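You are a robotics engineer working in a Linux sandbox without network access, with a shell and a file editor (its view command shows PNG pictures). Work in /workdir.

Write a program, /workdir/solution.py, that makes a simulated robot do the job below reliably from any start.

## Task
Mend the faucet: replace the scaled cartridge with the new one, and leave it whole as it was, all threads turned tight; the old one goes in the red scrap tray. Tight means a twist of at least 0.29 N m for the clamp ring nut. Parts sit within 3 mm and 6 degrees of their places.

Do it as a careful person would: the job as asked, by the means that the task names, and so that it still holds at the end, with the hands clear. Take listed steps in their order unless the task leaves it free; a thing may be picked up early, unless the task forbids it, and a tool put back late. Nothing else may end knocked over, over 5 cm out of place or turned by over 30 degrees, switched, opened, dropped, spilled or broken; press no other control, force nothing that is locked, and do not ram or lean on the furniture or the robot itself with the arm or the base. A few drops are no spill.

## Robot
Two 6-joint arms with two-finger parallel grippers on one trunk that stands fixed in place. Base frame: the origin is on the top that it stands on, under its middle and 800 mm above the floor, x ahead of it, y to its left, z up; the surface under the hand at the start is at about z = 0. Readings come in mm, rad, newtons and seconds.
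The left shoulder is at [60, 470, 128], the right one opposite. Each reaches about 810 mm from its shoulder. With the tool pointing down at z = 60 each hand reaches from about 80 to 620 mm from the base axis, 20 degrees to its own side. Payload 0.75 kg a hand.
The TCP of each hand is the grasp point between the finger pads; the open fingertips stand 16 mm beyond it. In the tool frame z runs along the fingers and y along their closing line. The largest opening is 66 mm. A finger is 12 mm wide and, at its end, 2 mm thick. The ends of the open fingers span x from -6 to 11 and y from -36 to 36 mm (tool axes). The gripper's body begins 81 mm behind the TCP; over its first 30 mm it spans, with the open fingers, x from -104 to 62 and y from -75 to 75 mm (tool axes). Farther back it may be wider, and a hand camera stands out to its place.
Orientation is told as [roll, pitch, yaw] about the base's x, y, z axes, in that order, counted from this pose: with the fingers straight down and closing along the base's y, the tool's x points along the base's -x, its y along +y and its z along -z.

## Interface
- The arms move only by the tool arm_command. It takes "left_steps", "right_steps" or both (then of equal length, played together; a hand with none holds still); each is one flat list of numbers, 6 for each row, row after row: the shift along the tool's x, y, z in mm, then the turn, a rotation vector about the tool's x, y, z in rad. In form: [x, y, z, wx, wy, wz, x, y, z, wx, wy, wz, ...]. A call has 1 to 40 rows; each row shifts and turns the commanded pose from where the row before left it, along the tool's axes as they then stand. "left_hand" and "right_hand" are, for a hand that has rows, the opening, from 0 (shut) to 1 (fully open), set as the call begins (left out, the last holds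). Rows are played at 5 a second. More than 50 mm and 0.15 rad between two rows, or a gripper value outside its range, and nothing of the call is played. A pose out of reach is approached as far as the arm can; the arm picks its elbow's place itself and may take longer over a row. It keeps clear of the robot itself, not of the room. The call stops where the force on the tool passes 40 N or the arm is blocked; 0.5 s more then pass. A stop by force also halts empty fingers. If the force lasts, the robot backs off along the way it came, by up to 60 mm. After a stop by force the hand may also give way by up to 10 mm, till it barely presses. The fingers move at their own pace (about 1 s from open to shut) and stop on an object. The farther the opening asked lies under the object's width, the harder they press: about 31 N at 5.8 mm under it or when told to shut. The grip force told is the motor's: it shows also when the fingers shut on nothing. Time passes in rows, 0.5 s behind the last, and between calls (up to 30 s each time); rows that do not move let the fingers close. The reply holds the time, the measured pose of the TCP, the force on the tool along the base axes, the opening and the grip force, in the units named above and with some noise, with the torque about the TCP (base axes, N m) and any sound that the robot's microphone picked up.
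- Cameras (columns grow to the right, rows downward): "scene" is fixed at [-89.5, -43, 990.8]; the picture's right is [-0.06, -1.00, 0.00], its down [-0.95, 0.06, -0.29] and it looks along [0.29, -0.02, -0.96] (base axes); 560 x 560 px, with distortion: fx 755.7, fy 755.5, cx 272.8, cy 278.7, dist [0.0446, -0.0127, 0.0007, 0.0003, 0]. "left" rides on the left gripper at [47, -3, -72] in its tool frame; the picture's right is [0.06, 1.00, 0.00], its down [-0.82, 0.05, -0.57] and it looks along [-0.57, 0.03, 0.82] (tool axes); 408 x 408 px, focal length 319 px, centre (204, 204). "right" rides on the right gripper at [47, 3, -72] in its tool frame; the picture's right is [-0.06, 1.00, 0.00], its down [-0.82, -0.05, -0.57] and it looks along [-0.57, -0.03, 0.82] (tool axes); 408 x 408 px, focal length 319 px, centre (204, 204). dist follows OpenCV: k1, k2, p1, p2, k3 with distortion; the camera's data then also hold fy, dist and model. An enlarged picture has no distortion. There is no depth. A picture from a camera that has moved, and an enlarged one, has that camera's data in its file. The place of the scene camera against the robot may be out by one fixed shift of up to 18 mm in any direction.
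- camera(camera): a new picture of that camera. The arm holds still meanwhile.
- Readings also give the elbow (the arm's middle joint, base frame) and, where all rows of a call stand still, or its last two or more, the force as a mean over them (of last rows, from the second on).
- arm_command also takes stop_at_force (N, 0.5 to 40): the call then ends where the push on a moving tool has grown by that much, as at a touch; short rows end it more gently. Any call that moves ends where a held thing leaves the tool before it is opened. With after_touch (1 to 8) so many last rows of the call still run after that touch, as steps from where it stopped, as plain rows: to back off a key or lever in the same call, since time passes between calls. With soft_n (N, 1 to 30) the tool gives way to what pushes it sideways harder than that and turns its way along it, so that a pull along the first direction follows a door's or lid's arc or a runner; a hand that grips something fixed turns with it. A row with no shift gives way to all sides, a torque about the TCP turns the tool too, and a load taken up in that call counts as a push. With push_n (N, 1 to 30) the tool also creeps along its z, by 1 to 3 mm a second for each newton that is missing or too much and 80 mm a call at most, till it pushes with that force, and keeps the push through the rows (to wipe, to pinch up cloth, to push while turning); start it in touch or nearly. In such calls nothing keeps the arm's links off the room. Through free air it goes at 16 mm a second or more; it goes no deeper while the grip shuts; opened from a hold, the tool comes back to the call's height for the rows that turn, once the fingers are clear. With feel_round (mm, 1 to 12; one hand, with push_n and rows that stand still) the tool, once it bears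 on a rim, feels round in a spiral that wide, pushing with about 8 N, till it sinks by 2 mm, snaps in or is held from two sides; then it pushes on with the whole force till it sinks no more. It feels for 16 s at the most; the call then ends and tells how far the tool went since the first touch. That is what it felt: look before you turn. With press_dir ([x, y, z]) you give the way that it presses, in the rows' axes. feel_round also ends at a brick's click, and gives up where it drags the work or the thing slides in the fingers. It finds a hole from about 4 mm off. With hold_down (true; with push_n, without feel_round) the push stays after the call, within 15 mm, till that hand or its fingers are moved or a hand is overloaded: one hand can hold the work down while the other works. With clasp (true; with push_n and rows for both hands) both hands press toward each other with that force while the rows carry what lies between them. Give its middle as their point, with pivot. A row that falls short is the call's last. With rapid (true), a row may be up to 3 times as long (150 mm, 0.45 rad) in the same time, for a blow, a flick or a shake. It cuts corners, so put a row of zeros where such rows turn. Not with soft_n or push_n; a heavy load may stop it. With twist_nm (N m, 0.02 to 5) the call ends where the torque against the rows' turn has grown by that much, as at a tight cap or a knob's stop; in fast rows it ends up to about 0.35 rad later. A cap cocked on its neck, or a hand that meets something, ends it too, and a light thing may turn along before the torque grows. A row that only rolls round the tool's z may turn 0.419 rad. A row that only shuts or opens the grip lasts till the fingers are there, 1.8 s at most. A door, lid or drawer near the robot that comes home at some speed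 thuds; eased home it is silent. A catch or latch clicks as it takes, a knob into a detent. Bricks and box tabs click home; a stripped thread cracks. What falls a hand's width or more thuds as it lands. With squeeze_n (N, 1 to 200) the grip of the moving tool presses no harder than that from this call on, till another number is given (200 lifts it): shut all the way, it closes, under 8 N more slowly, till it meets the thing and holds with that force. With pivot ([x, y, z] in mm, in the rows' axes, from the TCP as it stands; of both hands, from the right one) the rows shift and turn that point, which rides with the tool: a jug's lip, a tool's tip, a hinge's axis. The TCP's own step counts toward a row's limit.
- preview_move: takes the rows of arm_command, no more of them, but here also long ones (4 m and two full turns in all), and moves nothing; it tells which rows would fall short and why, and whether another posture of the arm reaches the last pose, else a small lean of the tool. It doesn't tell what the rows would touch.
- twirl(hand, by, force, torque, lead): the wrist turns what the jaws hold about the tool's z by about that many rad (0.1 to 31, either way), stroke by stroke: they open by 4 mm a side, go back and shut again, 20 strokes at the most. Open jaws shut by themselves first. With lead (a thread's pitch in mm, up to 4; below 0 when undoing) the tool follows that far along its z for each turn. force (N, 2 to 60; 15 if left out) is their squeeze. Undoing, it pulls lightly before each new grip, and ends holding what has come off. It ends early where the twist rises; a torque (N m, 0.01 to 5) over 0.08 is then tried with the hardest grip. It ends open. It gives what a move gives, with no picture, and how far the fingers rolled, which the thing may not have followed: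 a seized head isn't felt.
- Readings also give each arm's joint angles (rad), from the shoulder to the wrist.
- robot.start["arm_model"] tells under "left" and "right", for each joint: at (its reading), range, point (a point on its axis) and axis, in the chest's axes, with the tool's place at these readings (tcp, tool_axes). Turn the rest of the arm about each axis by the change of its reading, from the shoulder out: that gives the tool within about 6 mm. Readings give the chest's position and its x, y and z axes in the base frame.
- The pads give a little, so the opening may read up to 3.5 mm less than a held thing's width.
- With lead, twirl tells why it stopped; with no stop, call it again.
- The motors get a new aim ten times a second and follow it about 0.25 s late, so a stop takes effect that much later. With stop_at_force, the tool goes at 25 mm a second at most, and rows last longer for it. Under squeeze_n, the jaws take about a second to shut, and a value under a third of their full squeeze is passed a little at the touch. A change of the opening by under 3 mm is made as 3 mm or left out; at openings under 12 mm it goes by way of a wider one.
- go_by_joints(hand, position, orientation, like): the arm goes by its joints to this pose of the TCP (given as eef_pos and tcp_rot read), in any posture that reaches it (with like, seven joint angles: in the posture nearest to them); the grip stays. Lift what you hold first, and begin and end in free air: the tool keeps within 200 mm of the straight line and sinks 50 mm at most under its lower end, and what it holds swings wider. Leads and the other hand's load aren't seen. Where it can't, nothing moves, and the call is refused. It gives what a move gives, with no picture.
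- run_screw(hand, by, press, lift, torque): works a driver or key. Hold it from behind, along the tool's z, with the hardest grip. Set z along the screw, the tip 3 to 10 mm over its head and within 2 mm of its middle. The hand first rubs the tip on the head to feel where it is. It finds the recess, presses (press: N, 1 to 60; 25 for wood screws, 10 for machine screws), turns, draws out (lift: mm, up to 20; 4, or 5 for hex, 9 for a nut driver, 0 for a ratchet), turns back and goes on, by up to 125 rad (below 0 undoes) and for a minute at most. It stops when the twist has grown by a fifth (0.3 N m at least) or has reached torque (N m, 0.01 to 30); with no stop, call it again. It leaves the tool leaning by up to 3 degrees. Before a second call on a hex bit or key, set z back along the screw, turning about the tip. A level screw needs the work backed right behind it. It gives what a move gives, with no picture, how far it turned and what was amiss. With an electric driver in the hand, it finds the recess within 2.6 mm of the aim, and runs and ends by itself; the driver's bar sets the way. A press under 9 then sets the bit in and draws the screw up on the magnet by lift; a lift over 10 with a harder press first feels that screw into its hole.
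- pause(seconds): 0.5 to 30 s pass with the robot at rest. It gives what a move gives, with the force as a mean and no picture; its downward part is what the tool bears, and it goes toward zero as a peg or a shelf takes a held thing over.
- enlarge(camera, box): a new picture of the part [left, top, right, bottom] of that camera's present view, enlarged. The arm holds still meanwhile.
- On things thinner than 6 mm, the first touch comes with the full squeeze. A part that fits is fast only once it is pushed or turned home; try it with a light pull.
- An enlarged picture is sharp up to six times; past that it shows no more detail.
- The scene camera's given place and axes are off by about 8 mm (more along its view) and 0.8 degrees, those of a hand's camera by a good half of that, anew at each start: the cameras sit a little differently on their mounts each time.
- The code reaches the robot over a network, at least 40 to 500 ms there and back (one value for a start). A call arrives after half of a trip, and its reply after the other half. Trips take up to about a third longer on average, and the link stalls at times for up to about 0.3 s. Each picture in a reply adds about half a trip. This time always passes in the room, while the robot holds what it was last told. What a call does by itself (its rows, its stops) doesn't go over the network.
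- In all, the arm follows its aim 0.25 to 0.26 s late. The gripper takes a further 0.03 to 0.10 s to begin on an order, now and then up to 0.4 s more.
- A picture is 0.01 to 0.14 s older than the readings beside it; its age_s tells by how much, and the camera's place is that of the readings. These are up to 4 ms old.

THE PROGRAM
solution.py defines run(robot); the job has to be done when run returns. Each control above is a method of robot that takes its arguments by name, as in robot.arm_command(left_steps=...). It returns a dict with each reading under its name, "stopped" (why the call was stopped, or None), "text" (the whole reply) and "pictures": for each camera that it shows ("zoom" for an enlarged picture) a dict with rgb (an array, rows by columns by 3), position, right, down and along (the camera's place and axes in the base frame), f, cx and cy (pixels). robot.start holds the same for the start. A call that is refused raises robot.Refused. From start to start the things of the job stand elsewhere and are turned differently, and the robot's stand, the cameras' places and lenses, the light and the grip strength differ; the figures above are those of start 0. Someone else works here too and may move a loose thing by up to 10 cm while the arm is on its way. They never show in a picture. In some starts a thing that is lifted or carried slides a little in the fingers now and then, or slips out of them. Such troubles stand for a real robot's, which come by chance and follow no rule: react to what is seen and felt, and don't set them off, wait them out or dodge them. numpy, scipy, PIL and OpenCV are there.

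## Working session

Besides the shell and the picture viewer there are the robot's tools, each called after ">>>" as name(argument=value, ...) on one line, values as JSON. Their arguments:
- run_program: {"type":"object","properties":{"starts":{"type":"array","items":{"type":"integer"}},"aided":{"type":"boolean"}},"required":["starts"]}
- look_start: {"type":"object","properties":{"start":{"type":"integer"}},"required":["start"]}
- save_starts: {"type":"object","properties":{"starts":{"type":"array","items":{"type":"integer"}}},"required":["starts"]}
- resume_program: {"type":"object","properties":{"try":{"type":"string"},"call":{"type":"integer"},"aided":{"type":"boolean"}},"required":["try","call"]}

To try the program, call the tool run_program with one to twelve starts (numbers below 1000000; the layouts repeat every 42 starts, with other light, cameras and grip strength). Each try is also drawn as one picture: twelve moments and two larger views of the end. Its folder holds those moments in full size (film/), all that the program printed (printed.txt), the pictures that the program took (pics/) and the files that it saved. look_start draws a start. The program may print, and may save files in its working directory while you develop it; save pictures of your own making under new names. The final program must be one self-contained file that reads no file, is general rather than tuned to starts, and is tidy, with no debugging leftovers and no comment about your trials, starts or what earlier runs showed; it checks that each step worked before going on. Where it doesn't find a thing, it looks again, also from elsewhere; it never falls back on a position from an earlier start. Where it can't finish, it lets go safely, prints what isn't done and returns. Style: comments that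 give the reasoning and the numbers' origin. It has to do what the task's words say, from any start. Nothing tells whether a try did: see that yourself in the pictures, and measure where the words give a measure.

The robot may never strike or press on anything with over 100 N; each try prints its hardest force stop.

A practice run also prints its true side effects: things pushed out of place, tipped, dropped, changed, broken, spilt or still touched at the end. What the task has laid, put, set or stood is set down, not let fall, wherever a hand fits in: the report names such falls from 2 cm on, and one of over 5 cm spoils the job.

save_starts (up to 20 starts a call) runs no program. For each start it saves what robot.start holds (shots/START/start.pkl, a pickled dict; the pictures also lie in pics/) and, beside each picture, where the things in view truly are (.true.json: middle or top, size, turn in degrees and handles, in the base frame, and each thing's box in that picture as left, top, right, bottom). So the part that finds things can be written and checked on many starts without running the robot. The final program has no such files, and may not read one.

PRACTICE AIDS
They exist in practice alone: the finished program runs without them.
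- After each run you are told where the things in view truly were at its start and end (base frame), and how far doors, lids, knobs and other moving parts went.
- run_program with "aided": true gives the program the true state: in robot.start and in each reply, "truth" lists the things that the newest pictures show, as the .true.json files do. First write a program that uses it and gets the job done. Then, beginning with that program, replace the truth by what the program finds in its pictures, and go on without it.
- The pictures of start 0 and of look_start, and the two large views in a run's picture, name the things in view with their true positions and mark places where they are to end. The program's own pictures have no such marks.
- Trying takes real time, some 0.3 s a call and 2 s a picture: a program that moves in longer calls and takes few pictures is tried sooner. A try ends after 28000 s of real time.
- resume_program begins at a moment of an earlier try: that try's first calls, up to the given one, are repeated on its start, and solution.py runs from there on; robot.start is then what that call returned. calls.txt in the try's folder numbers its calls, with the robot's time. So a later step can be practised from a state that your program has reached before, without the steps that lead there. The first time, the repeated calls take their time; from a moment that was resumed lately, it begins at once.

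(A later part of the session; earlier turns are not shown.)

```bash
cd /workdir; wc -l dev/src/*.py dev/*.py solution.py; cat dev/src/55_workplace.py
```

```text
    99 dev/src/10_geom.py
   121 dev/src/20_picture.py
   160 dev/src/30_board.py
   275 dev/src/35_things.py
   214 dev/src/40_model.py
   241 dev/src/50_arm.py
   340 dev/src/55_workplace.py
   317 dev/src/60_job.py
    21 dev/an1.py
    18 dev/an2.py
    19 dev/an3.py
    35 dev/an4.py
    50 dev/an5.py
    49 dev/an6.py
    34 dev/an7.py
    35 dev/an8.py
    31 dev/an9.py
    44 dev/ba.py
    36 dev/base.py
     5 dev/build.py
     2 dev/cfg.py
    49 dev/common.py
    79 dev/dry.py
    20 dev/e1.py
    21 dev/e2.py
     9 dev/e3.py
     6 dev/ed.py
    31 dev/fnd.py
   121 dev/h2.py
    38 dev/harness.py
    53 dev/lg.py
  1767 dev/lib.py
    10 dev/mont.py
    21 dev/plot.py
    36 dev/sh.py
    13 dev/summ.py
     9 dev/t1.py
    16 dev/t2.py
     2 dev/t3.py
    81 dev/vis0.py
    29 dev/x.py
  1767 solution.py
  6324 total


# ---------------------------------------------------------------------------------------------
# The workplace: what stands where, and the ways of the hands through it
# ---------------------------------------------------------------------------------------------

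# Table and board are drawn low, since fingertips may come closer to them than to other things.
SURFACES = [box((-700, 700), (-900, 900), (-50, -4)), box(BOARD_X, BOARD_Y, (0, BOARD_TOP - 4))]
# The leaflet leans behind the board; beside it and past the board's ends stand other people's things.
CLUTTER = [np.vstack([box([186], (-250, 250), [0]), box([380], (-250, 250), (0, 265))]),
           box((205, 600), (250, 900), (0, 150)), box((205, 600), (-900, -250), (0, 150)),
           box((0, 205), (400, 900), (0, 150)), box((0, 205), (-900, -400), (0, 150))]
LEVER_REST = box((95, 125), (-107, -99), (BOARD_TOP, 26))       # a block on the board
HANDLE_AT_REST = flat_pose(110, -30, 0, BOARD_TOP)              # there the handle lies level
# The robot's camera pole, in the base frame.
POLE = [cylinder(50, 0, 55), cylinder(37, 55, 95), np.vstack([ring(17, 95), ring(17, 500) - [40, 0, 0]])]

# Places (x, y toward the arm's own side, z, yaw from its natural one) for calibrating an arm:
# spread in yaw to tell the camera's mount from the wrist's offsets, and high while it is rough.
VIEWPOINTS = [(0, 70, 215, 0), (-20, 30, 205, 0.9), (20, 30, 205, -0.9), (0, 0, 195, 2.2), (0, 0, 195, -2.2),
              (60, 130, 150, 0.3), (0, 30, 185, 0)]

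SPARE = 14.0        # of the reach, left over in a plan, since things never go quite as planned

Plan = collections.namedtuple("Plan", "arm grasp width target")


def hover_over(tool):
    """From 55 mm back the open fingers are clear of a part and the camera sees all of it."""
    return tool @ pose(np.eye(3), [0, 0, -55])


def opened(width):
    """An opening that leaves 11 mm on either side of a part."""
    return min(FULL_OPENING, width + 22)


def first(items):
    return next(iter(items), None)


class Workplace:
    """Keeps track of the things on the table, and moves the hands without touching them."""

    def __init__(self, robot):
        self.robot = robot
        self.arms = [Arm(robot, "left"), Arm(robot, "right")]
        self.faucet, self.tray = make_faucet(), make_tray()
        self.handle, self.dome, self.nut = make_handle(), make_dome(), make_nut()
        self.old, self.new = make_cartridge("scaled cartridge", PLAIN), make_cartridge("new cartridge", COBALT)
        self.things = [self.faucet, self.tray, self.handle, self.dome, self.nut, self.old, self.new]
        self.mounted = [self.old, self.nut, self.dome, self.handle]
        self.faucet.pose, self.faucet.lost = np.eye(4), False
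        for part in self.mounted:
            part.pose, part.lost = self.seat_of(part), False
        self.surfaces, self.rest = Body(SURFACES, np.eye(4)), Body([LEVER_REST], np.eye(4))
        self.clutter, self.pole = Body(CLUTTER, np.eye(4)), Body(POLE)
        self.overhead_pose = None

    def seat_of(self, part):
        return shifted(self.faucet.pose, z=part.seat)

    def holder(self, part):
        return first(arm for arm in self.arms if arm.load is part)

    def known(self, *others):
        return [thing for thing in self.things if not thing.lost and thing not in others]

    def obstacles(self, *others):
        return [self.surfaces, self.rest, self.clutter, self.pole] + self.known(*others)

    def level(self, point):
        """The height of whatever a thing would stand on there."""
        supports = [(self.tray, (-46, 46), (-51, 51), BOARD_TOP + TRAY_FLOOR),
                    (self.faucet, PLATE_X, PLATE_Y, PLATE_TOP), (self.surfaces, BOARD_X, BOARD_Y, BOARD_TOP)]
        for body, xs, ys, height in supports:
            if body is self.surfaces or not body.lost:
                x, y, _ = apply(inv(body.pose), point)
                if xs[0] < x < xs[1] and ys[0] < y < ys[1]:
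                    return height
        return 0.0

    # Setting up

    def park(self, arm):
        """Takes a hand to the side, out of the other's way and the overhead camera's view."""
        if not arm.parked:
            aside = down_pose(260, 430 * arm.sign, 290, -arm.sign * math.pi / 2)
            if arm.model is not None:
                self.go(arm, inv(arm.model.bench()) @ aside)
                aside = arm.chain.forward(arm.q)
            arm.jump(aside)
            arm.parked = True

    def find_board(self):
        """The bench frame in the base frame, as the overhead camera or else a hand's camera has it."""
        for arm in self.arms:
            self.park(arm)
        for arm in [None] + self.arms:
            if arm is not None:
                arm.jump(down_pose(230, 150 * arm.sign, 320, -arm.sign * math.pi / 2))
                arm.parked = False
            camera = "scene" if arm is None else arm.side
            found = find_bench(Picture(self.robot.camera(camera=camera)["pictures"][camera]))
            if arm is not None:
                self.park(arm)
            if found is not None and found[1] > 100:
                return found[0]
        raise Mishap("the work board is not in view")

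    def calibrate(self, arm, bench):
        arm.model = model = Calibration(arm.chain, arm.mount, bench)
        for x, y, z, yaw in VIEWPOINTS:
            goals = (down_pose(x, arm.sign * (y + aside), z, arm.sign * (yaw - math.pi / 2)) for aside in range(0, 400, 20))
            goal = first(goal for goal in goals if arm.solve(goal, None, SPARE) is not None)
            if goal is None:
                raise Mishap("the board is out of the %s arm's reach" % arm.side)
            self.travel(arm, goal)
            model.add_rough(arm.view(WHOLE_FAUCET))
            if len(model.views) == 3:
                model.find_fingers()
        model.refine((12, 6))
        model.find_fingers()
        model.refine((4, 3, 3))
        if model.misfit() > 0.3:
            raise Mishap("the %s camera's pictures do not agree with one another" % arm.side)

    # Ways

    def is_clear(self, tool, opening, bodies):
        balls = hand_shape(opening)
        return all(body.lift(apply(tool, balls[:, :3]), balls[:, 3] + 4).max() <= 0 for body in bodies)

    def route(self, arm, start, q, goal, shape, load, spare=0.0):
        """Joint angles up from start, across just over everything, and down to goal; or None.

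        A load is carried low. An empty hand keeps over the height of a cartridge, in case one
        stands where it is not known to. The way bends aside where the arm cannot reach high enough."""
        end = arm.solve(goal)
        if end is None:
            return None
        chord = goal[:3, 3] - start[:3, 3]
        length = norm(chord[:2])
        shares = np.linspace(0, 1, int(max(length / 14, np.abs(end - q).max() / 0.12)) + 2)
        # The wrist turns evenly, so it never has to pass the end of its range.
        axes = np.array([arm.model.tool(q + share * (end - q))[:3, :3] for share in shares])
        offsets = shape[:, :3] @ axes.transpose(0, 2, 1)
        for bend in (0, 70, -70, 140, -140) if length > 40 else (0,):
            places = start[:3, 3] + np.outer(shares, chord) + np.outer(np.sin(math.pi * shares) * bend, unit(np.cross(chord, UP)))
            lifts = [body.lift(places[:, None] + offsets, shape[:, 3] + (4 if body is self.pole else 16)).max(1)
                     for body in self.obstacles(load)]
            heights = places[:, 2] + np.maximum(np.max(lifts, 0), 0)
            if load is None and length > 40:
                heights = np.maximum(heights, 120)
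            # No dips, and slopes of at most 1.5, since the soft arm cuts corners.
            heights = np.minimum(np.maximum.accumulate(heights), np.maximum.accumulate(heights[::-1])[::-1])
            apart = np.maximum(np.abs(shares[:, None] - shares) - shares[1], 0) * max(length, 14 * len(shares))
            places[:, 2] = (heights - 1.5 * apart).max(1)
            stops = [start] + [pose(*stop) for stop in zip(axes, places)] + [goal]
            path = [q]
            for here, there in zip(stops, stops[1:]):
                leg = arm.line(here, there, path[-1], 12.0 if here is start or there is goal else 30.0, spare)
                if leg is None or np.abs(leg[0] - path[-1]).max() > 0.6:
                    break
                path += leg
            else:
                return path[1:]
        return None

    def go(self, arm, goal):
        path = self.route(arm, arm.tool(), arm.q, goal, arm.shape(), arm.load)
        if path is None:
            raise Mishap("the %s arm has no way to where it should go" % arm.side)
        arm.follow(path)

    def travel(self, arm, goal):
        """Goes somewhere over the table, with the other hand out of the way."""
        for other in self.arms:
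            if other is not arm:
                self.park(other)
        self.go(arm, goal)

    def spots(self, part, posture):
        """Poses for a part on free places of the board: roomy ones first, then those near the faucet."""
        middle = apply(posture, part.middle)
        size = norm((apply(posture, np.vstack(part.solids)) - middle)[:, :2], axis=1).max()
        grid = box(np.arange(BOARD_X[0] + size + 15, BOARD_X[1] - size - 15, 20),
                   np.arange(BOARD_Y[0] + size + 15, BOARD_Y[1] - size - 15, 20), [BOARD_TOP])
        bodies = self.known(part) + [self.rest] + [Body(self.handle.solids, HANDLE_AT_REST)] * (part is not self.handle)
        room = sum(np.all([np.isinf(body.lift(grid, size + space)) for body in bodies], 0) * 1 for space in (12, 28, 45))
        order = np.argsort(norm(grid - self.faucet.pose[:3, 3], axis=1) - 70 * room)
        for x, y, z in grid[order[room[order] > 0]]:
            for yaw in np.radians([0, 30, -30, 60, -60, 90, -90, 120, -120, 150, -150, 180]):
                yield flat_pose(x, y, bearing(part.pose) + yaw, z) @ shifted(posture, -middle[0], -middle[1])

    def plans(self, part, start, targets):
        """The easiest arm and grasp for taking a part from start to each target that has one."""
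        def around(where):      # on the faucet, the other parts are inside this one
            inside = self.mounted if norm((where - self.faucet.pose)[:2, 3]) < 5 else []
            return self.obstacles(part, *inside)

        bodies, options = around(start), []
        holder = self.holder(part) if start is part.pose else None
        if holder is not None:
            options.append((holder, inv(holder.grasp), holder.width, holder.q))
        for arm in self.arms if holder is None else ():
            for grasp, width in part.grasps(start):
                tool = start @ grasp
                q = arm.solve(tool, None, SPARE)
                if (q is not None and arm.solve(hover_over(tool), q, SPARE) is not None and self.is_clear(tool, opened(width), bodies)
                        and self.is_clear(hover_over(tool), FULL_OPENING, bodies)):
                    options.append((arm, grasp, width, q))
        for target in targets:
            priced = []
            for arm, grasp, width, q in options:
                tool = target @ grasp
                end = arm.solve(tool, None, SPARE) if tool[2, 2] < -0.47 else None       # leaning 62 degrees at most
                if end is not None:
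                    priced.append((arm.effort(q) + arm.effort(end), Plan(arm, grasp, width, target), q))
            for _, plan, q in sorted(priced, key=lambda item: item[0]):
                shape = loaded_shape(plan.width, part, inv(plan.grasp))
                if (self.is_clear(target @ plan.grasp, opened(plan.width), around(target))
                        and self.route(plan.arm, start @ plan.grasp, q, target @ plan.grasp, shape, part,
                                       SPARE if holder is None else 0.0)):
                    yield plan
                    break

    # Looking

    def covers(self, *others):
        return [solid for body in self.known(*others) + [self.rest] for solid in body.covers()]

    def sight(self, picture, thing):
        reds = [apply(self.tray.pose, self.tray.points)] if self.tray in self.known(thing) else []
        depth = 0.0 if thing.lost else picture.depth(thing.centre())
        in_front = [solid for other in self.known(thing, self.tray) for solid in other.covers()
                    if thing is self.tray or self.holder(other) or picture.depth(solid.mean(0)) < depth - 15]
        return picture, ground_of(picture, self.covers(thing, self.tray), reds, in_front)

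    def overhead(self):
        """A picture from the fixed camera, set by the board's edges."""
        for arm in self.arms:
            self.park(arm)
        picture = Picture(self.robot.camera(camera="scene")["pictures"]["scene"])
        picture.pose = self.pole.pose @ picture.pose
        spread = np.array([25, 25, 20, 0.03, 0.03, 0.03])
        rough_align(picture, self.covers(self.faucet) + BODY, spread)
        align(picture, self.covers(self.faucet) + BODY, spread)
        return picture

    def survey(self, near):
        """Pictures of the whole work area, from overhead and then from the hands, nearest first."""
        yield self.overhead()
        places = box((-130, 40), (-260, -130, 0, 130, 260), [200])
        for x, y, z in places[np.argsort(norm(places - near, axis=1))]:
            for arm in self.arms:
                goal = down_pose(x, y + 60 * arm.sign, z, -arm.sign * math.pi / 2)
                if arm.load is None and arm.solve(goal) is not None and self.is_clear(goal, FULL_OPENING, self.obstacles()):
                    self.travel(arm, goal)
                    yield arm.view().picture
                    break

    def spot(self, thing, picture):
        """Looks for a lost thing all over one picture."""
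        sight, results = self.sight(picture, thing), []
        ignored = self.covers(thing, self.tray, self.faucet) + self.clutter.covers()
        for pixel in blobs(thing, *sight, ignored):
            def place(height):
                level = self.level(picture.at_height(pixel, BOARD_TOP + height))
                return picture.at_height(pixel, level + height) - UP * height

            results.append(best_posture(thing, [sight], place))
        where, quality = max(results, key=lambda result: result[1], default=(None, 0))
        if quality > 0.5:
            thing.pose, thing.lost = where, False
        return not thing.lost

    def search(self, thing):
        near = np.zeros(3) if thing.pose is None else thing.pose[:3, 3]
        if not any(self.spot(thing, picture) for picture in self.survey(near)):
            raise Mishap("the %s is nowhere to be seen" % thing.name)

    def confirm(self, thing, picture):
        """Corrects a resting thing's pose by a picture. Returns whether it is still about there."""
        freedoms = resting_freedoms(thing, thing.pose)
        if thing in (self.old, self.new) and not lies(thing.pose):
            freedoms = freedoms[:2]         # one picture need not show the lug
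        where, quality = fit_pose(thing, [self.sight(picture, thing)], thing.pose, freedoms)
        step = gap(where, thing.pose)
        if quality > 0.55:
            thing.pose = where
        else:
            thing.lost = True
            self.spot(thing, picture)
        return quality > 0.55 and norm(step[:3]) < 8 and norm(step[3:]) < 0.2

    def confirm_faucet(self, picture):
        """The faucet stands loose, so its plate's edges are checked before each step on it."""
        camera, before = picture.pose, self.faucet.pose
        covers = [apply(inv(before), solid) for solid in self.covers(self.faucet)] + BODY
        picture.pose = inv(before) @ camera
        fitting = align(picture, covers, np.array([2, 2, 1e-3, 1e-6, 1e-6, 0.02]), (10, 4, 3), with_rim=False)
        found, picture.pose = camera @ inv(picture.pose), camera
        if fitting < 25:
            return False
        self.faucet.pose = flat_pose(found[0, 3], found[1, 3], heading(found))
        for part in self.mounted:
            part.pose = self.faucet.pose @ inv(before) @ part.pose
        return norm(gap(found, before)[:3]) < 8

    def find_lug(self, arm):
        """Looks at the standing new cartridge from all round, since its lug must meet the slot."""
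        part, sights = self.new, []
        x, y, z = apply(part.pose, UP * (part.grip + 45))
        for yaw in (2.1, 0, -2.1):
            goal = down_pose(x, y, z, yaw - arm.sign * math.pi / 2)
            if arm.solve(goal) is not None and self.is_clear(goal, FULL_OPENING, self.obstacles()):
                self.travel(arm, goal)
                sights.append(self.sight(arm.view().picture, part))
        matches = [Match(part, *sight, part.pose) for sight in sights]
        tries = [part.pose @ flat_pose(0, 0, yaw) for yaw in np.radians(np.arange(0, 360, 7.5))]
        start = max(tries, key=lambda where: sum(match.gain(where) for match in matches))
        where, quality = fit_pose(part, sights, start, resting_freedoms(part, start))
        if quality < 0.5:
            part.lost = True
            raise Mishap("the new cartridge is no longer where it stood")
        part.pose = where

    def confirm_grasp(self, arm, picture):
        """Finds how the part sits in the fingers: between the pads it can slide and swing."""
        part, tool = arm.load, arm.tool()
        x, y, z = tool[:3, :3].T
        still = np.zeros(3)
        freedoms = [np.r_[3 * x, still], np.r_[3 * z, still], np.r_[still, 0.06 * y]]
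        if part is self.handle:
            freedoms.append(np.r_[still, 0.06 * z])
        where, quality = fit_pose(part, [self.sight(picture, part)], part.pose, freedoms, 0.002)
        step = gap(where, part.pose)
        if quality > 0.6 and (norm(step[:3]) > 2.5 or norm(step[3:]) > 0.07):
            part.pose, arm.grasp = where, inv(tool) @ where
```

```bash
cd /workdir; cat dev/src/60_job.py
```

```text
# ---------------------------------------------------------------------------------------------
# The job
# ---------------------------------------------------------------------------------------------

STEM_TOP, BORE_TOP = 135.0, 94.0
THREAD = 19.0               # rad from the nut's seat to the end of its thread
LEAD = 1.5 / (2 * math.pi)  # mm per rad
STROKE = 2.45               # the wrist rolls this far either way, well inside its range
TIGHT = 0.29                # N m, as the task has it
TWIST = 0.43                # aimed at, for the reading's noise; the fingers hold about 0.55


class Job(Workplace):
    """The steps. Each can be begun again from wherever a mishap has left things."""

    def set_up(self):
        for arm in self.arms:
            self.park(arm)
            arm.model = None
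        bench = self.find_board()
        self.pole.pose = inv(bench)
        for arm in self.arms:
            self.calibrate(arm, bench)
        # Each camera has the robot's own place only to a centimetre; their mean is better.
        benches = np.mean([bench] + [arm.model.bench() for arm in self.arms], 0)
        self.pole.pose = inv(flat_pose(benches[0, 3], benches[1, 3], heading(benches)))

    # Taking and putting

    def take(self, part, plan):
        """Grips a part as planned. Returns False if it is not where the plan had it."""
        arm = plan.arm
        self.travel(arm, hover_over(part.pose @ plan.grasp))
        picture = arm.view().picture
        if not (self.confirm_faucet(picture) if part in self.mounted else self.confirm(part, picture)):
            return False
        goal = part.pose @ plan.grasp
        arm.move(hover_over(goal))
        arm.grip(opened(plan.width))
        arm.move(goal, 8.0)
        if arm.tool()[2, 3] < goal[2, 3] + 5:
            arm.settle(goal)
            arm.grip(0)
        # A square stem that is met askew reads up to 4.5 mm wider.
        if not -2.5 < arm.opening - plan.width < (5.5 if plan.width < 10 else 4.5):
            part.lost = part not in self.mounted
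            raise Mishap("the fingers did not close on the %s" % part.name)
        # The pads centre the part and square it up; along them it stays where it stood.
        planned = inv(plan.grasp)
        arm.hold(part, nudged(planned, gap(inv(arm.tool()) @ part.pose, planned) * [1, 0, 1, 0, 1, 0]))
        return True

    def let_go(self, arm):
        """Opens the fingers no wider than needed, and draws the hand back."""
        arm.relax()
        arm.grip(opened(arm.opening))
        tool = arm.tool()
        for back in (hover_over(tool), shifted(tool, z=45), shifted(tool, z=25)):
            if arm.line(tool, back, arm.q) is not None:
                arm.move(back, 10.0)
                break
        arm.grip(FULL_OPENING)

    def set_down(self, part, plan):
        arm = plan.arm
        goal = plan.target @ inv(arm.grasp)
        self.travel(arm, shifted(goal, z=14))
        arm.slide(shifted(goal, z=-7), 1.5)
        if arm.tool()[2, 3] > goal[2, 3] + 12:
            raise Mishap("something is in the way under the %s" % part.name)
        touched = part.pose
        self.let_go(arm)
        part.pose = shifted(plan.target, *(touched - plan.target)[:2, 3])
        self.confirm(part, arm.view().picture)

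    def fetch(self, part, targets):
        """Gets a part in hand so that it can reach one of the poses that targets() lists.

        Where no one grasp serves, the part is set down on the way and taken anew."""
        def standing():
            return self.spots(part, part.postures[part is self.handle])

        def by_way_of(stops, onward):
            return first(plan for plan in self.plans(part, part.pose, stops) if first(self.plans(part, plan.target, onward())))

        lug_at = None
        for _ in range(10):
            if part.lost:
                self.search(part)
            plan = direct = first(self.plans(part, part.pose, targets()))
            if plan is None:
                plan = by_way_of(standing(), targets)
            if plan is None and lies(part.pose):
                plan = by_way_of(self.spots(part, part.postures[-1]), standing)
            if plan is None:
                raise Mishap("no arm can take the %s where it should go" % part.name)
            if plan.arm.load is not part:
                if part is self.new and direct and not lies(part.pose) and part.pose is not lug_at:
                    self.travel(plan.arm, hover_over(part.pose @ plan.grasp))
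                    if self.confirm(part, plan.arm.view().picture):
                        self.find_lug(plan.arm)
                        lug_at = part.pose
                    continue
                if not self.take(part, plan):
                    continue
            if part in self.mounted:
                self.pull_off(plan.arm, part)
            elif direct:
                return plan
            else:
                self.set_down(part, plan)
        raise Mishap("the %s could not be got hold of" % part.name)

    def pull_off(self, arm, part):
        """Handle and dome pop off with 2 to 6 N. The nut is unscrewed, and then lifts freely."""
        if part is self.nut:
            self.unscrew(arm)
        elif not arm.slide(shifted(arm.tool(), z=10), 14):
            raise Mishap("the %s does not come off" % part.name)
        top = BORE_TOP if part is self.old else STEM_TOP
        arm.move(shifted(self.seat_of(part), z=top + 6 - part.seat) @ self.turned_as(part) @ inv(arm.grasp), 8.0)
        self.mounted.remove(part)

    def turned_as(self, part):
        return flat_pose(0, 0, heading(part.pose) - heading(self.faucet.pose))

    # The nut

    def turn_nut(self, arm, angle, lift=0.0):
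        """Turns the hand about the faucet's axis, following the thread if it holds the nut."""
        start = shifted(self.seat_of(self.nut), z=self.nut.grip - PAD[2] + self.nut_rise)
        lead = LEAD if arm.load is not None else 0.0
        steps = np.linspace(0, angle, int(abs(angle) / 0.13) + 2)[1:]
        path = [arm.q]
        for step in steps:
            goal = down_pose(*start[:3, 3] + UP * lead * step, self.nut_yaw + step) @ pose(np.eye(3), -PAD)
            path.append(arm.solve(goal, path[-1]))
            if path[-1] is None:
                raise Mishap("the %s arm cannot turn the nut" % arm.side)
        self.nut_yaw += angle
        self.nut_rise = np.clip(self.nut_rise + lead * angle, 0, LEAD * THREAD)
        arm.follow(path[1:], arm.give(lift))
        return goal

    def regrip_nut(self, arm, roll):
        """Lets go of the nut, winds the wrist to a roll, and grips again."""
        arm.relax()
        arm.grip(self.nut.width + 12)
        self.nut_yaw = heading(arm.tool())
        arm.settle(self.turn_nut(arm, roll - arm.q[5]))
        arm.grip(0)
        if abs(arm.opening - self.nut.width) > 2.5:
            raise Mishap("the fingers did not close on the nut")
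        arm.hold(self.nut, inv(arm.tool()) @ shifted(self.seat_of(self.nut), z=self.nut_rise))

    def unscrew(self, arm):
        for _ in range(9):
            self.regrip_nut(arm, -STROKE)
            self.turn_nut(arm, 2 * STROKE, 1.0)
            if self.nut_rise > LEAD * THREAD * 0.7 and arm.slide(shifted(arm.tool(), z=9), 5):
                return
        raise Mishap("the nut does not come off")

    def tighten(self):
        """Screws the nut down in steps so short that the twist cannot rise past the grip's hold.

        The twist reading includes the wrist's friction, which the free run down the thread shows."""
        plan = first(self.plans(self.nut, self.nut.pose, [self.nut.pose]))
        if plan is None or not self.take(self.nut, plan):
            raise Mishap("the nut is out of reach")
        arm, free, twist = plan.arm, [0.16] * 3, 0.0
        self.regrip_nut(arm, STROKE)
        while twist < TWIST:
            if self.nut_turned > 2.2 * THREAD:
                raise Mishap("the nut does not take the thread")
            if arm.q[5] < -STROKE:
                self.regrip_nut(arm, STROKE)
            step = 0.18 if twist < 0.12 else 0.03
            self.turn_nut(arm, -step, -3.0 if self.nut_turned < 2 * math.pi else -1.0)
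            self.nut_turned += step
            readings = [arm.twist]
            if arm.twist - np.median(free) > 0.3:
                readings += [arm.wait().twist, arm.wait().twist]
            twist = np.mean(readings) - np.median(free)
            if twist < 0.12:
                free.append(arm.twist)
            elif twist > TIGHT + 0.05 and norm(apply(arm.tool(), PAD)[:2] - self.faucet.pose[:2, 3]) > 3:
                break       # the nut is rolling out of the fingers; more would drag the faucet
        self.let_go(arm)
        self.nut.pose = self.seat_of(self.nut)
        print("The nut is tight: %.2f N m after %.1f turns." % (twist, self.nut_turned / (2 * math.pi)))

    # The steps

    def ready_spare(self):
        """Makes sure of the new cartridge and the tray before anything is taken apart."""
        picture = self.overhead()
        for thing in (self.tray, self.new):
            if thing.lost and not self.spot(thing, picture):
                self.search(thing)
        while self.new.lost or lies(self.new.pose):
            self.set_down(self.new, self.fetch(self.new, lambda: self.spots(self.new, np.eye(4))))

    def lay_aside(self, part):
        def places():
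            if part is self.handle and self.is_free(part, HANDLE_AT_REST):
                yield HANDLE_AT_REST
            yield from self.spots(part, part.postures[part is self.handle])

        self.set_down(part, self.fetch(part, places))

    def is_free(self, part, where):
        return all(np.isinf(thing.lift(apply(where, part.bulk), 15.0)).all() for thing in self.known(part))

    def scrap(self):
        """Sets the scaled cartridge down in the middle of the tray, as it stands or lies."""
        def places():
            posture = self.old.postures[lies(self.old.pose)]
            middle = apply(posture, self.old.middle)
            for yaw in np.radians([0, 30, -30, 60, -60, 90, -90, 120, -120, 150, -150, 180]):
                yield flat_pose(*self.tray.pose[:2, 3], bearing(self.old.pose) + yaw, BOARD_TOP + TRAY_FLOOR) @ shifted(posture, -middle[0], -middle[1])

        for _ in range(6):
            if self.tray.lost:
                self.search(self.tray)
            if self.is_scrapped():
                return
            plan = self.fetch(self.old, places)
            self.travel(plan.arm, shifted(plan.target, z=40) @ inv(plan.arm.grasp))
            if self.confirm(self.tray, plan.arm.view().picture):
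                self.set_down(self.old, plan)
        raise Mishap("the scaled cartridge is not in the tray")

    def is_scrapped(self):
        return not self.holder(self.old) and not self.old.lost and self.level(self.old.centre()) == BOARD_TOP + TRAY_FLOOR

    def put_on(self, part):
        """Lowers a part onto the faucet. Dome and handle are pushed till they are heard to snap."""
        plan = self.fetch(part, lambda: [self.seat_of(part) @ self.turned_as(part) if part is self.nut else self.seat_of(part)])
        arm, yaw = plan.arm, inv(self.seat_of(part)) @ plan.target
        if norm(part.pose[:2, 3] - self.faucet.pose[:2, 3]) > 30:
            arm.move(shifted(arm.tool(), z=22))
            self.confirm_grasp(arm, arm.view().picture)
        above = (BORE_TOP if part is self.new else STEM_TOP) + 7 - part.seat
        self.travel(arm, shifted(self.seat_of(part), z=above) @ yaw @ inv(arm.grasp))
        picture = arm.view().picture
        self.confirm_faucet(picture)
        self.confirm_grasp(arm, picture)
        goal = self.seat_of(part) @ yaw @ inv(arm.grasp)
        arm.settle(shifted(goal, z=above), arm.grasp[:3, 3])
        snaps = part in (self.dome, self.handle)
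        home = LEAD * THREAD if part is self.nut else 0.0
        for _ in range(4):
            arm.slide(shifted(goal, z=-7), 3, 5.0, "snap")
            if arm.tool()[2, 3] < goal[2, 3] + home + 4:
                break
            arm.feel(goal)
        else:
            raise Mishap("the %s sticks %.0f mm over its seat" % (part.name, arm.tool()[2, 3] - goal[2, 3]))
        if snaps and "snap" not in arm.sounds:
            arm.slide(shifted(goal, z=-7), 16, 5.0, "snap")
            if "snap" not in arm.sounds:
                raise Mishap("the %s does not snap home" % part.name)
        self.let_go(arm)
        self.mounted.append(part)
        part.pose = shifted(self.seat_of(part), z=home)
        if part is self.nut:
            self.nut_rise, self.nut_turned = home, 0.0

    def withdraw(self):
        for arm in self.arms:
            self.park(arm)

    def recover(self):
        """After a mishap: a hand keeps only what is loose, and goes up clear of the work."""
        for arm in self.arms:
            if arm.parked or arm.model is None:
                continue
            if arm.load is None or arm.load in self.mounted:
                self.let_go(arm)
            else:
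                arm.relax()
        for part in self.mounted:
            part.pose = shifted(self.seat_of(part), z=self.nut_rise * (part is self.nut))
            part.lost = False


def run(robot):
    job = Job(robot)
    job.nut_rise = job.nut_yaw = job.nut_turned = 0.0
    steps = [("find the faucet", job.set_up),
             ("find the new cartridge and the tray", job.ready_spare),
             ("take off the handle", lambda: job.lay_aside(job.handle)),
             ("take off the dome cover", lambda: job.lay_aside(job.dome)),
             ("take off the clamp ring nut", lambda: job.lay_aside(job.nut)),
             ("put the scaled cartridge in the tray", job.scrap),
             ("put in the new cartridge", lambda: job.put_on(job.new)),
             ("put on the clamp ring nut", lambda: job.put_on(job.nut)),
             ("tighten the clamp ring nut", job.tighten),
             ("put on the dome cover", lambda: job.put_on(job.dome)),
             ("put on the handle", lambda: job.put_on(job.handle)),
             ("take the hands away", job.withdraw)]
    for index, (name, step) in enumerate(steps):
        for attempt in range(5):
            try:
                if attempt:
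                    job.recover()
                step()
                break
            except (Mishap, robot.Refused) as mishap:
                print("While trying to %s: %s." % (name, mishap))
        else:
            print("Not done: " + "; ".join(name for name, _ in steps[index:]) + ".")
            return
    print("The faucet is mended.")
```

```bash
cd /workdir; cat dev/src/10_geom.py dev/src/50_arm.py
```

```text
import collections
import functools
import math

import cv2
import numpy as np
from scipy.optimize import minimize
from scipy.spatial import ConvexHull
from scipy.spatial.transform import Rotation

# Units: mm, rad, N. Unless said otherwise, places are in the BENCH frame: its origin is on the
# table under the faucet's axis, z is up and the spout points along -y.

inv = np.linalg.inv
norm = np.linalg.norm
UP = np.array([0.0, 0.0, 1.0])
TOOL_DOWN = np.diag([-1.0, 1.0, -1.0])      # the tool's axes at roll = pitch = yaw = 0


class Mishap(Exception):
    """A step that did not work this time; the text says what was seen or felt."""


def turn(vector):
    return cv2.Rodrigues(np.asarray(vector, float))[0]


def turn_vector(matrix):
    return Rotation.from_matrix(matrix).as_rotvec()


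def pose(axes, place):
    result = np.eye(4)
    result[:3, :3], result[:3, 3] = axes, place
    return result


def flat_pose(x, y, yaw=0.0, z=0.0):
    return pose(turn([0, 0, yaw]), [x, y, z])


def down_pose(x, y, z, yaw):
    """The tool with its fingers straight down; at yaw 0 they close along y."""
    return pose(turn([0, 0, yaw]) @ TOOL_DOWN, [x, y, z])


def nudged(start, step):
    """A pose shifted by step[:3] and turned about its own origin by step[3:], in outer axes."""
    return pose(turn(step[3:]) @ start[:3, :3], start[:3, 3] + step[:3])


def shifted(start, x=0.0, y=0.0, z=0.0):
    return pose(start[:3, :3], start[:3, 3] + [x, y, z])


def gap(goal, start):
    """The step that nudges start into goal."""
    return np.r_[goal[:3, 3] - start[:3, 3], turn_vector(goal[:3, :3] @ start[:3, :3].T)]


def apply(frame, points):
    return np.asarray(points, float) @ frame[:3, :3].T + frame[:3, 3]


def unit(vectors):
    return vectors / (norm(vectors, axis=-1, keepdims=True) + 1e-12)


def wrap(angle, period=2 * math.pi):
    return (angle + period / 2) % period - period / 2


def heading(frame):
    """The yaw of a frame, read from its y axis, which an upright part and the tool share."""
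    return math.atan2(-frame[0, 1], frame[1, 1])


def bearing(frame):
    """The yaw of a part, read from its x axis, which stays level when it tips or lies."""
    return math.atan2(frame[1, 0], frame[0, 0])


def tilt_of(frame):
    return math.acos(np.clip(frame[2, 2], -1, 1))


def ring(radius, z, count=24):
    angles = np.arange(count) * 2 * math.pi / count
    return np.c_[radius * np.cos(angles), radius * np.sin(angles), np.full(count, float(z))]


def cylinder(radius, bottom, top):
    return np.vstack([ring(radius, bottom), ring(radius, top)])


def box(xs, ys, zs):
    return np.array([[x, y, z] for x in xs for y in ys for z in zs], float)




# ---------------------------------------------------------------------------------------------
# Moving a soft arm
# ---------------------------------------------------------------------------------------------

def hand_shape(opening):
    """Balls (x, y, z, radius) that take in the hand: fingers, rail, both cameras and the wrist."""
    finger = np.array([[3, 1, 11, 5], [3, 2, 2, 8], [3, 5, -12, 12], [-6, 8, -32, 14], [12, 8, -32, 14],
                       [-16, 11, -56, 16], [16, 11, -56, 16], [0, 11, -72, 18]]) + [0, opening / 2, 0, 0]
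    rail = [[x, y, -98, 17] for x in (-12, 12) for y in range(-60, 61, 20)]
    cameras = [[48, 0, -86, 17]] + [[x, y, z, 20] for x, z in ((-75, -106), (-106, -116)) for y in (-12, 12)]
    wrist = [[-10, 0, z, 48] for z in (-150, -200)]
    return np.vstack([finger, finger * [1, -1, 1, 1], rail, cameras, wrist])


def loaded_shape(opening, part, grasp):
    return np.vstack([hand_shape(opening), np.c_[apply(grasp, part.bulk), np.zeros(len(part.bulk))]])


class Arm:
    """One arm, steered joint by joint, so that sag, friction and pushes can be allowed for.

    A joint is a spring between its aim and where it is. It trails the aim by its sag plus a band
    of friction in the direction of travel, and presses by whatever the aim lies beyond that."""

    STIFFNESS = np.array([60.0, 130.0, 100.0, 10.0, 37.0, 10.0])        # N m / rad
    SAG = np.array([0, -2.5, -2.5, 0, 0, 0]) * 1e-3                     # rad per N m of weight
    BAND = np.array([4.5, 11.5, 8.5, 3, 2.5, 5]) * 1e-3                 # rad
    REACH = 600             # shoulder to wrist; the arm is straight at 606

    def __init__(self, robot, side):
        self.robot, self.side = robot, side
        self.sign = 1 if side == "left" else -1
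        self.chain = Chain(robot.start, side)
        self.load = self.grasp = self.width = None      # the part in hand, its pose in the tool's frame
        self.sounds = ""
        self.read(robot.start)
        self.mount = inv(self.chain.forward(self.q)) @ Picture(robot.start["pictures"][side]).pose
        self.model = None
        self.aim, self.commanded = self.q.copy(), self.chain.forward(self.q)
        self.way = np.zeros(6)                  # the direction in which each joint was last driven
        self.parked = False

    def read(self, reply):
        told = pose(Rotation.from_euler("xyz", reply[self.side + "_tcp_rot"]).as_matrix() @ TOOL_DOWN,
                    reply[self.side + "_eef_pos"])
        joints = np.array(reply[self.side + "_joint angles"])[JOINTS]
        self.q = self.chain.inverse(told, joints)       # the pose is told more finely than the joints
        if self.q is None:
            self.q = joints
        self.opening = reply[self.side + "_width"]
        self.force = np.array(reply[self.side + "_contact_force"])
        self.twist = reply[self.side + "_moment"][2]
        self.sounds += str(reply.get("heard") or "")
        if self.load is not None:
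            self.load.pose = self.tool() @ self.grasp

    def tool(self):
        return self.model.tool(self.q)

    def shape(self):
        return hand_shape(self.opening) if self.load is None else loaded_shape(self.opening, self.load, self.grasp)

    def effort(self, q):
        """A price for a posture: the arm is at its best unstretched and with the tool upright."""
        tool, points, _ = self.chain.links(q)
        lean = math.pi - tilt_of(tool)
        return 4 * lean + 0.3 * abs(q[5]) + max(0.0, norm(points[4] - self.chain.shoulder) - 480) / 70 + 0.2 * self.parked

    def solve(self, tool, near=None, spare=0.0):
        """The joint readings for a true pose, or None unless it is reached with `spare` mm left."""
        wrist = apply(self.model.bench() @ tool, [0, 0, -200])
        if norm(wrist - self.chain.shoulder) > self.REACH - spare:
            return None
        if near is None:        # start from a posture that faces the goal, with the elbow up
            x, y = (wrist - self.chain.shoulder)[:2]
            near = np.array([math.atan2(y, x) * self.chain.axes[0, 2], 0.2, 1.5, 0.0, 1.4, 0.0])
            now = self.chain.forward(near)
            near[5] = self.chain.links(near)[2][5] @ turn_vector((self.model.bench() @ tool @ inv(now))[:3, :3])
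        q = self.model.readings_for(tool, near)
        if q is None:
            return None
        q[5] = wrap(q[5])
        room = np.r_[q - self.chain.limits[:, 0], self.chain.limits[:, 1] - q, 1.5 - abs(q[3]), q[4] - 0.2]
        return q if room.min() > 0.04 + spare / 150 else None       # the last two keep off the wrist's flip

    def lag(self, q, way):
        return self.SAG * self.chain.weight_torques(q) + self.BAND * way

    def jump(self, told):
        """Goes to a pose as the robot reads it. This also makes the commanded pose known."""
        angles = Rotation.from_matrix(told[:3, :3] @ TOOL_DOWN).as_euler("xyz")
        self.read(self.robot.go_by_joints(hand=self.side, position=told[:3, 3].tolist(), orientation=angles.tolist()))
        self.aim, self.commanded = self.chain.inverse(told, self.q), told

    def play(self, aims, **options):
        """Drives the joints' aims through a list."""
        rows, reached, last, commanded = [], [], self.aim, self.commanded
        for aim in aims:
            step = gap(self.chain.forward(aim), self.chain.forward(last))
            count = int(max(norm(step[:3]) / 42, norm(step[3:]) / 0.135, abs(aim[5] - last[5]) / 0.135)) + 1
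            for share in np.arange(1, count + 1) / count:
                between = last + share * (aim - last)
                row = inv(commanded) @ self.chain.forward(between)
                # The robot keeps a row to 0.1 mm and 0.01 degrees; the next row makes up the rest.
                shift, spin = row[:3, 3].round(1), np.radians(np.degrees(turn_vector(row[:3, :3])).round(2))
                commanded = commanded @ pose(turn(spin), shift)
                rows.append(np.r_[shift, spin])
                reached.append((between, commanded))
            last = aim
        self.parked = False
        for first in range(0, len(rows), 40):
            reply = self.robot.arm_command(**{self.side + "_steps": np.ravel(rows[first:first + 40]).tolist()}, **options)
            self.read(reply)
            self.aim, self.commanded = reached[first:first + 40][-1]
            if reply["stopped"]:        # the robot now holds the arm where it is
                self.way = np.zeros(6)
                self.aim = self.q + self.lag(self.q, self.way)
                self.commanded = self.chain.forward(self.aim)
            if self.load is not None and self.opening < self.width - 4:
                part, self.load = self.load, None
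                part.lost = True
                raise Mishap("the %s slipped out of the fingers" % part.name)
            if reply["stopped"]:
                raise Mishap("the %s arm was stopped: %s" % (self.side, reply["stopped"]))

    def follow(self, path, extra=0.0):
        """Drives the joints themselves along a list of angles."""
        aims, last = [], self.q
        for q in path:
            self.way = np.where(np.abs(q - last) > 0.0012, np.sign(q - last), self.way)
            aims.append(q + self.lag(q, self.way) + extra)
            last = q
        self.play(aims + aims[-1:] * 2)

    def line(self, start, goal, q, stride=15.0, spare=0.0):
        """Joint angles along the short, straight way between two true poses; None if out of reach."""
        step, path = gap(goal, start), []
        count = int(max(norm(step[:3]) / stride, norm(step[3:]) / 0.12)) + 1
        for share in np.arange(1, count + 1) / count:
            q = self.solve(nudged(start, share * step), q, spare)
            if q is None:
                return None
            path.append(q)
        return path

    def move(self, goal, stride=15.0):
        path = self.line(self.tool(), goal, self.q, stride)
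        if path is None:
            raise Mishap("a pose is out of the %s arm's reach" % self.side)
        self.follow(path)

    def trim(self, goal, point):
        """Puts a point of the tool over its goal with the wrist alone, which has little friction."""
        tool = self.tool()
        slopes = self.chain.jacobian(self.q + self.model.offsets(self.q))[:, 3:]
        spin = self.model.bench()[:3, :3].T @ slopes[3:]
        shift = self.model.bench()[:3, :3].T @ slopes[:3] + np.cross(spin.T, tool[:3, :3] @ point).T
        miss = np.r_[(apply(goal, point) - apply(tool, point))[:2], gap(goal, tool)[3:] @ tool[:3, 2]]
        step = np.r_[0, 0, 0, np.linalg.lstsq(np.vstack([shift[:2], tool[:3, 2] @ spin]), miss, rcond=0.001)[0]]
        step = np.clip(step, -0.03, 0.03) * (np.abs(step) > [1, 1, 1, 0.0015, 0.0015, 0.008])
        way = np.where(step != 0, np.sign(step), self.way)
        aim = self.aim + 0.6 * (step + self.BAND * (way - self.way))
        self.way = way
        self.play([aim] * 2)

    def settle(self, goal, point=PAD, within=0.8):
        """Closes in on a pose until a point of the tool is over its place within so many mm."""
        q = self.solve(goal, self.q)
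        if q is None:
            raise Mishap("a pose is out of the %s arm's reach" % self.side)
        self.way[:3] = 0        # aims in the middle of the bands, so that the big joints do not creep
        self.play([np.r_[(q + self.lag(q, self.way))[:3], self.aim[3:]]] * 2)
        for _ in range(5):
            tool = self.tool()
            if norm((apply(goal, point) - apply(tool, point))[:2]) < within and abs(gap(goal, tool)[5]) < 0.02:
                break
            self.trim(goal, point)

    def relax(self):
        """Takes off whatever the arm presses with."""
        self.way = np.zeros(6)
        self.play([self.q + self.lag(self.q, self.way)] * 2)

    def give(self, force):
        """How far the aims must lead for the tool to push up with this force (N)."""
        return self.chain.jacobian(self.q)[2] * force * 1e-3 / self.STIFFNESS

    def slide(self, goal, most, stride=4.0, until=None):
        """Goes straight up or down to a pose in short steps, pushing harder where it sticks.

        Returns whether it got there, or heard the sound `until`, with no more than `most` N."""
        height, force, self.sounds = self.tool()[2, 3], 0.0, ""
        sense = np.sign(goal[2, 3] - height)
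        for _ in range(60):
            left = sense * (goal[2, 3] - height)
            if left < 1.0 or (until and until in self.sounds):
                return True
            ahead = shifted(goal, z=-sense * max(0.0, left - stride))
            q, further = self.solve(ahead, self.q), self.solve(shifted(ahead, z=-1), self.q)
            if q is None or further is None:
                raise Mishap("a pose is out of the %s arm's reach" % self.side)
            self.way = np.clip(sense * (q - further) / 0.0005, -1, 1)
            self.play([q + self.lag(q, self.way) + self.give(sense * force)] * 2)
            gained, height = sense * (self.tool()[2, 3] - height), self.tool()[2, 3]
            if gained > 0.7:
                force = max(0.0, force - 0.4 * max(0.0, gained - 2))        # the arm gives 0.4 N / mm
            elif until and until in self.sounds:
                return True
            elif force >= most or abs(self.force[2]) > 31:                  # the robot stops at 40 N
                break
            else:
                force = min(most, force + 1.5 + 0.15 * force)
        return False

    def feel(self, goal):
        """Circles and twists a little while bearing down, so that a part on a rim finds its way in."""
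        level, path = shifted(goal, z=self.tool()[2, 3] - goal[2, 3]), []
        for angle in np.linspace(0, 4 * math.pi, 25)[1:]:
            size = math.sin(angle / 4)
            step = size * np.array([2.2 * math.cos(angle), 2.2 * math.sin(angle), 0, 0, 0, 0.15 * math.sin(1.5 * angle)])
            path.append(self.solve(nudged(level, step), self.q))
        self.follow([q for q in path if q is not None], self.give(-4.0))

    def wait(self):
        self.read(self.robot.pause(seconds=0.5))
        return self

    def hold(self, part, grasp):
        self.load, self.grasp, self.width = part, grasp, self.opening
        part.pose = self.tool() @ grasp

    def grip(self, opening):
        self.load = None
        self.play([self.aim] * 2, **{self.side + "_hand": opening / FULL_OPENING})

    def view(self, covers=()):
        view = View(Picture(self.robot.camera(camera=self.side)["pictures"][self.side]), self.q, self.opening, covers)
        self.model.place(view)
        return view
```

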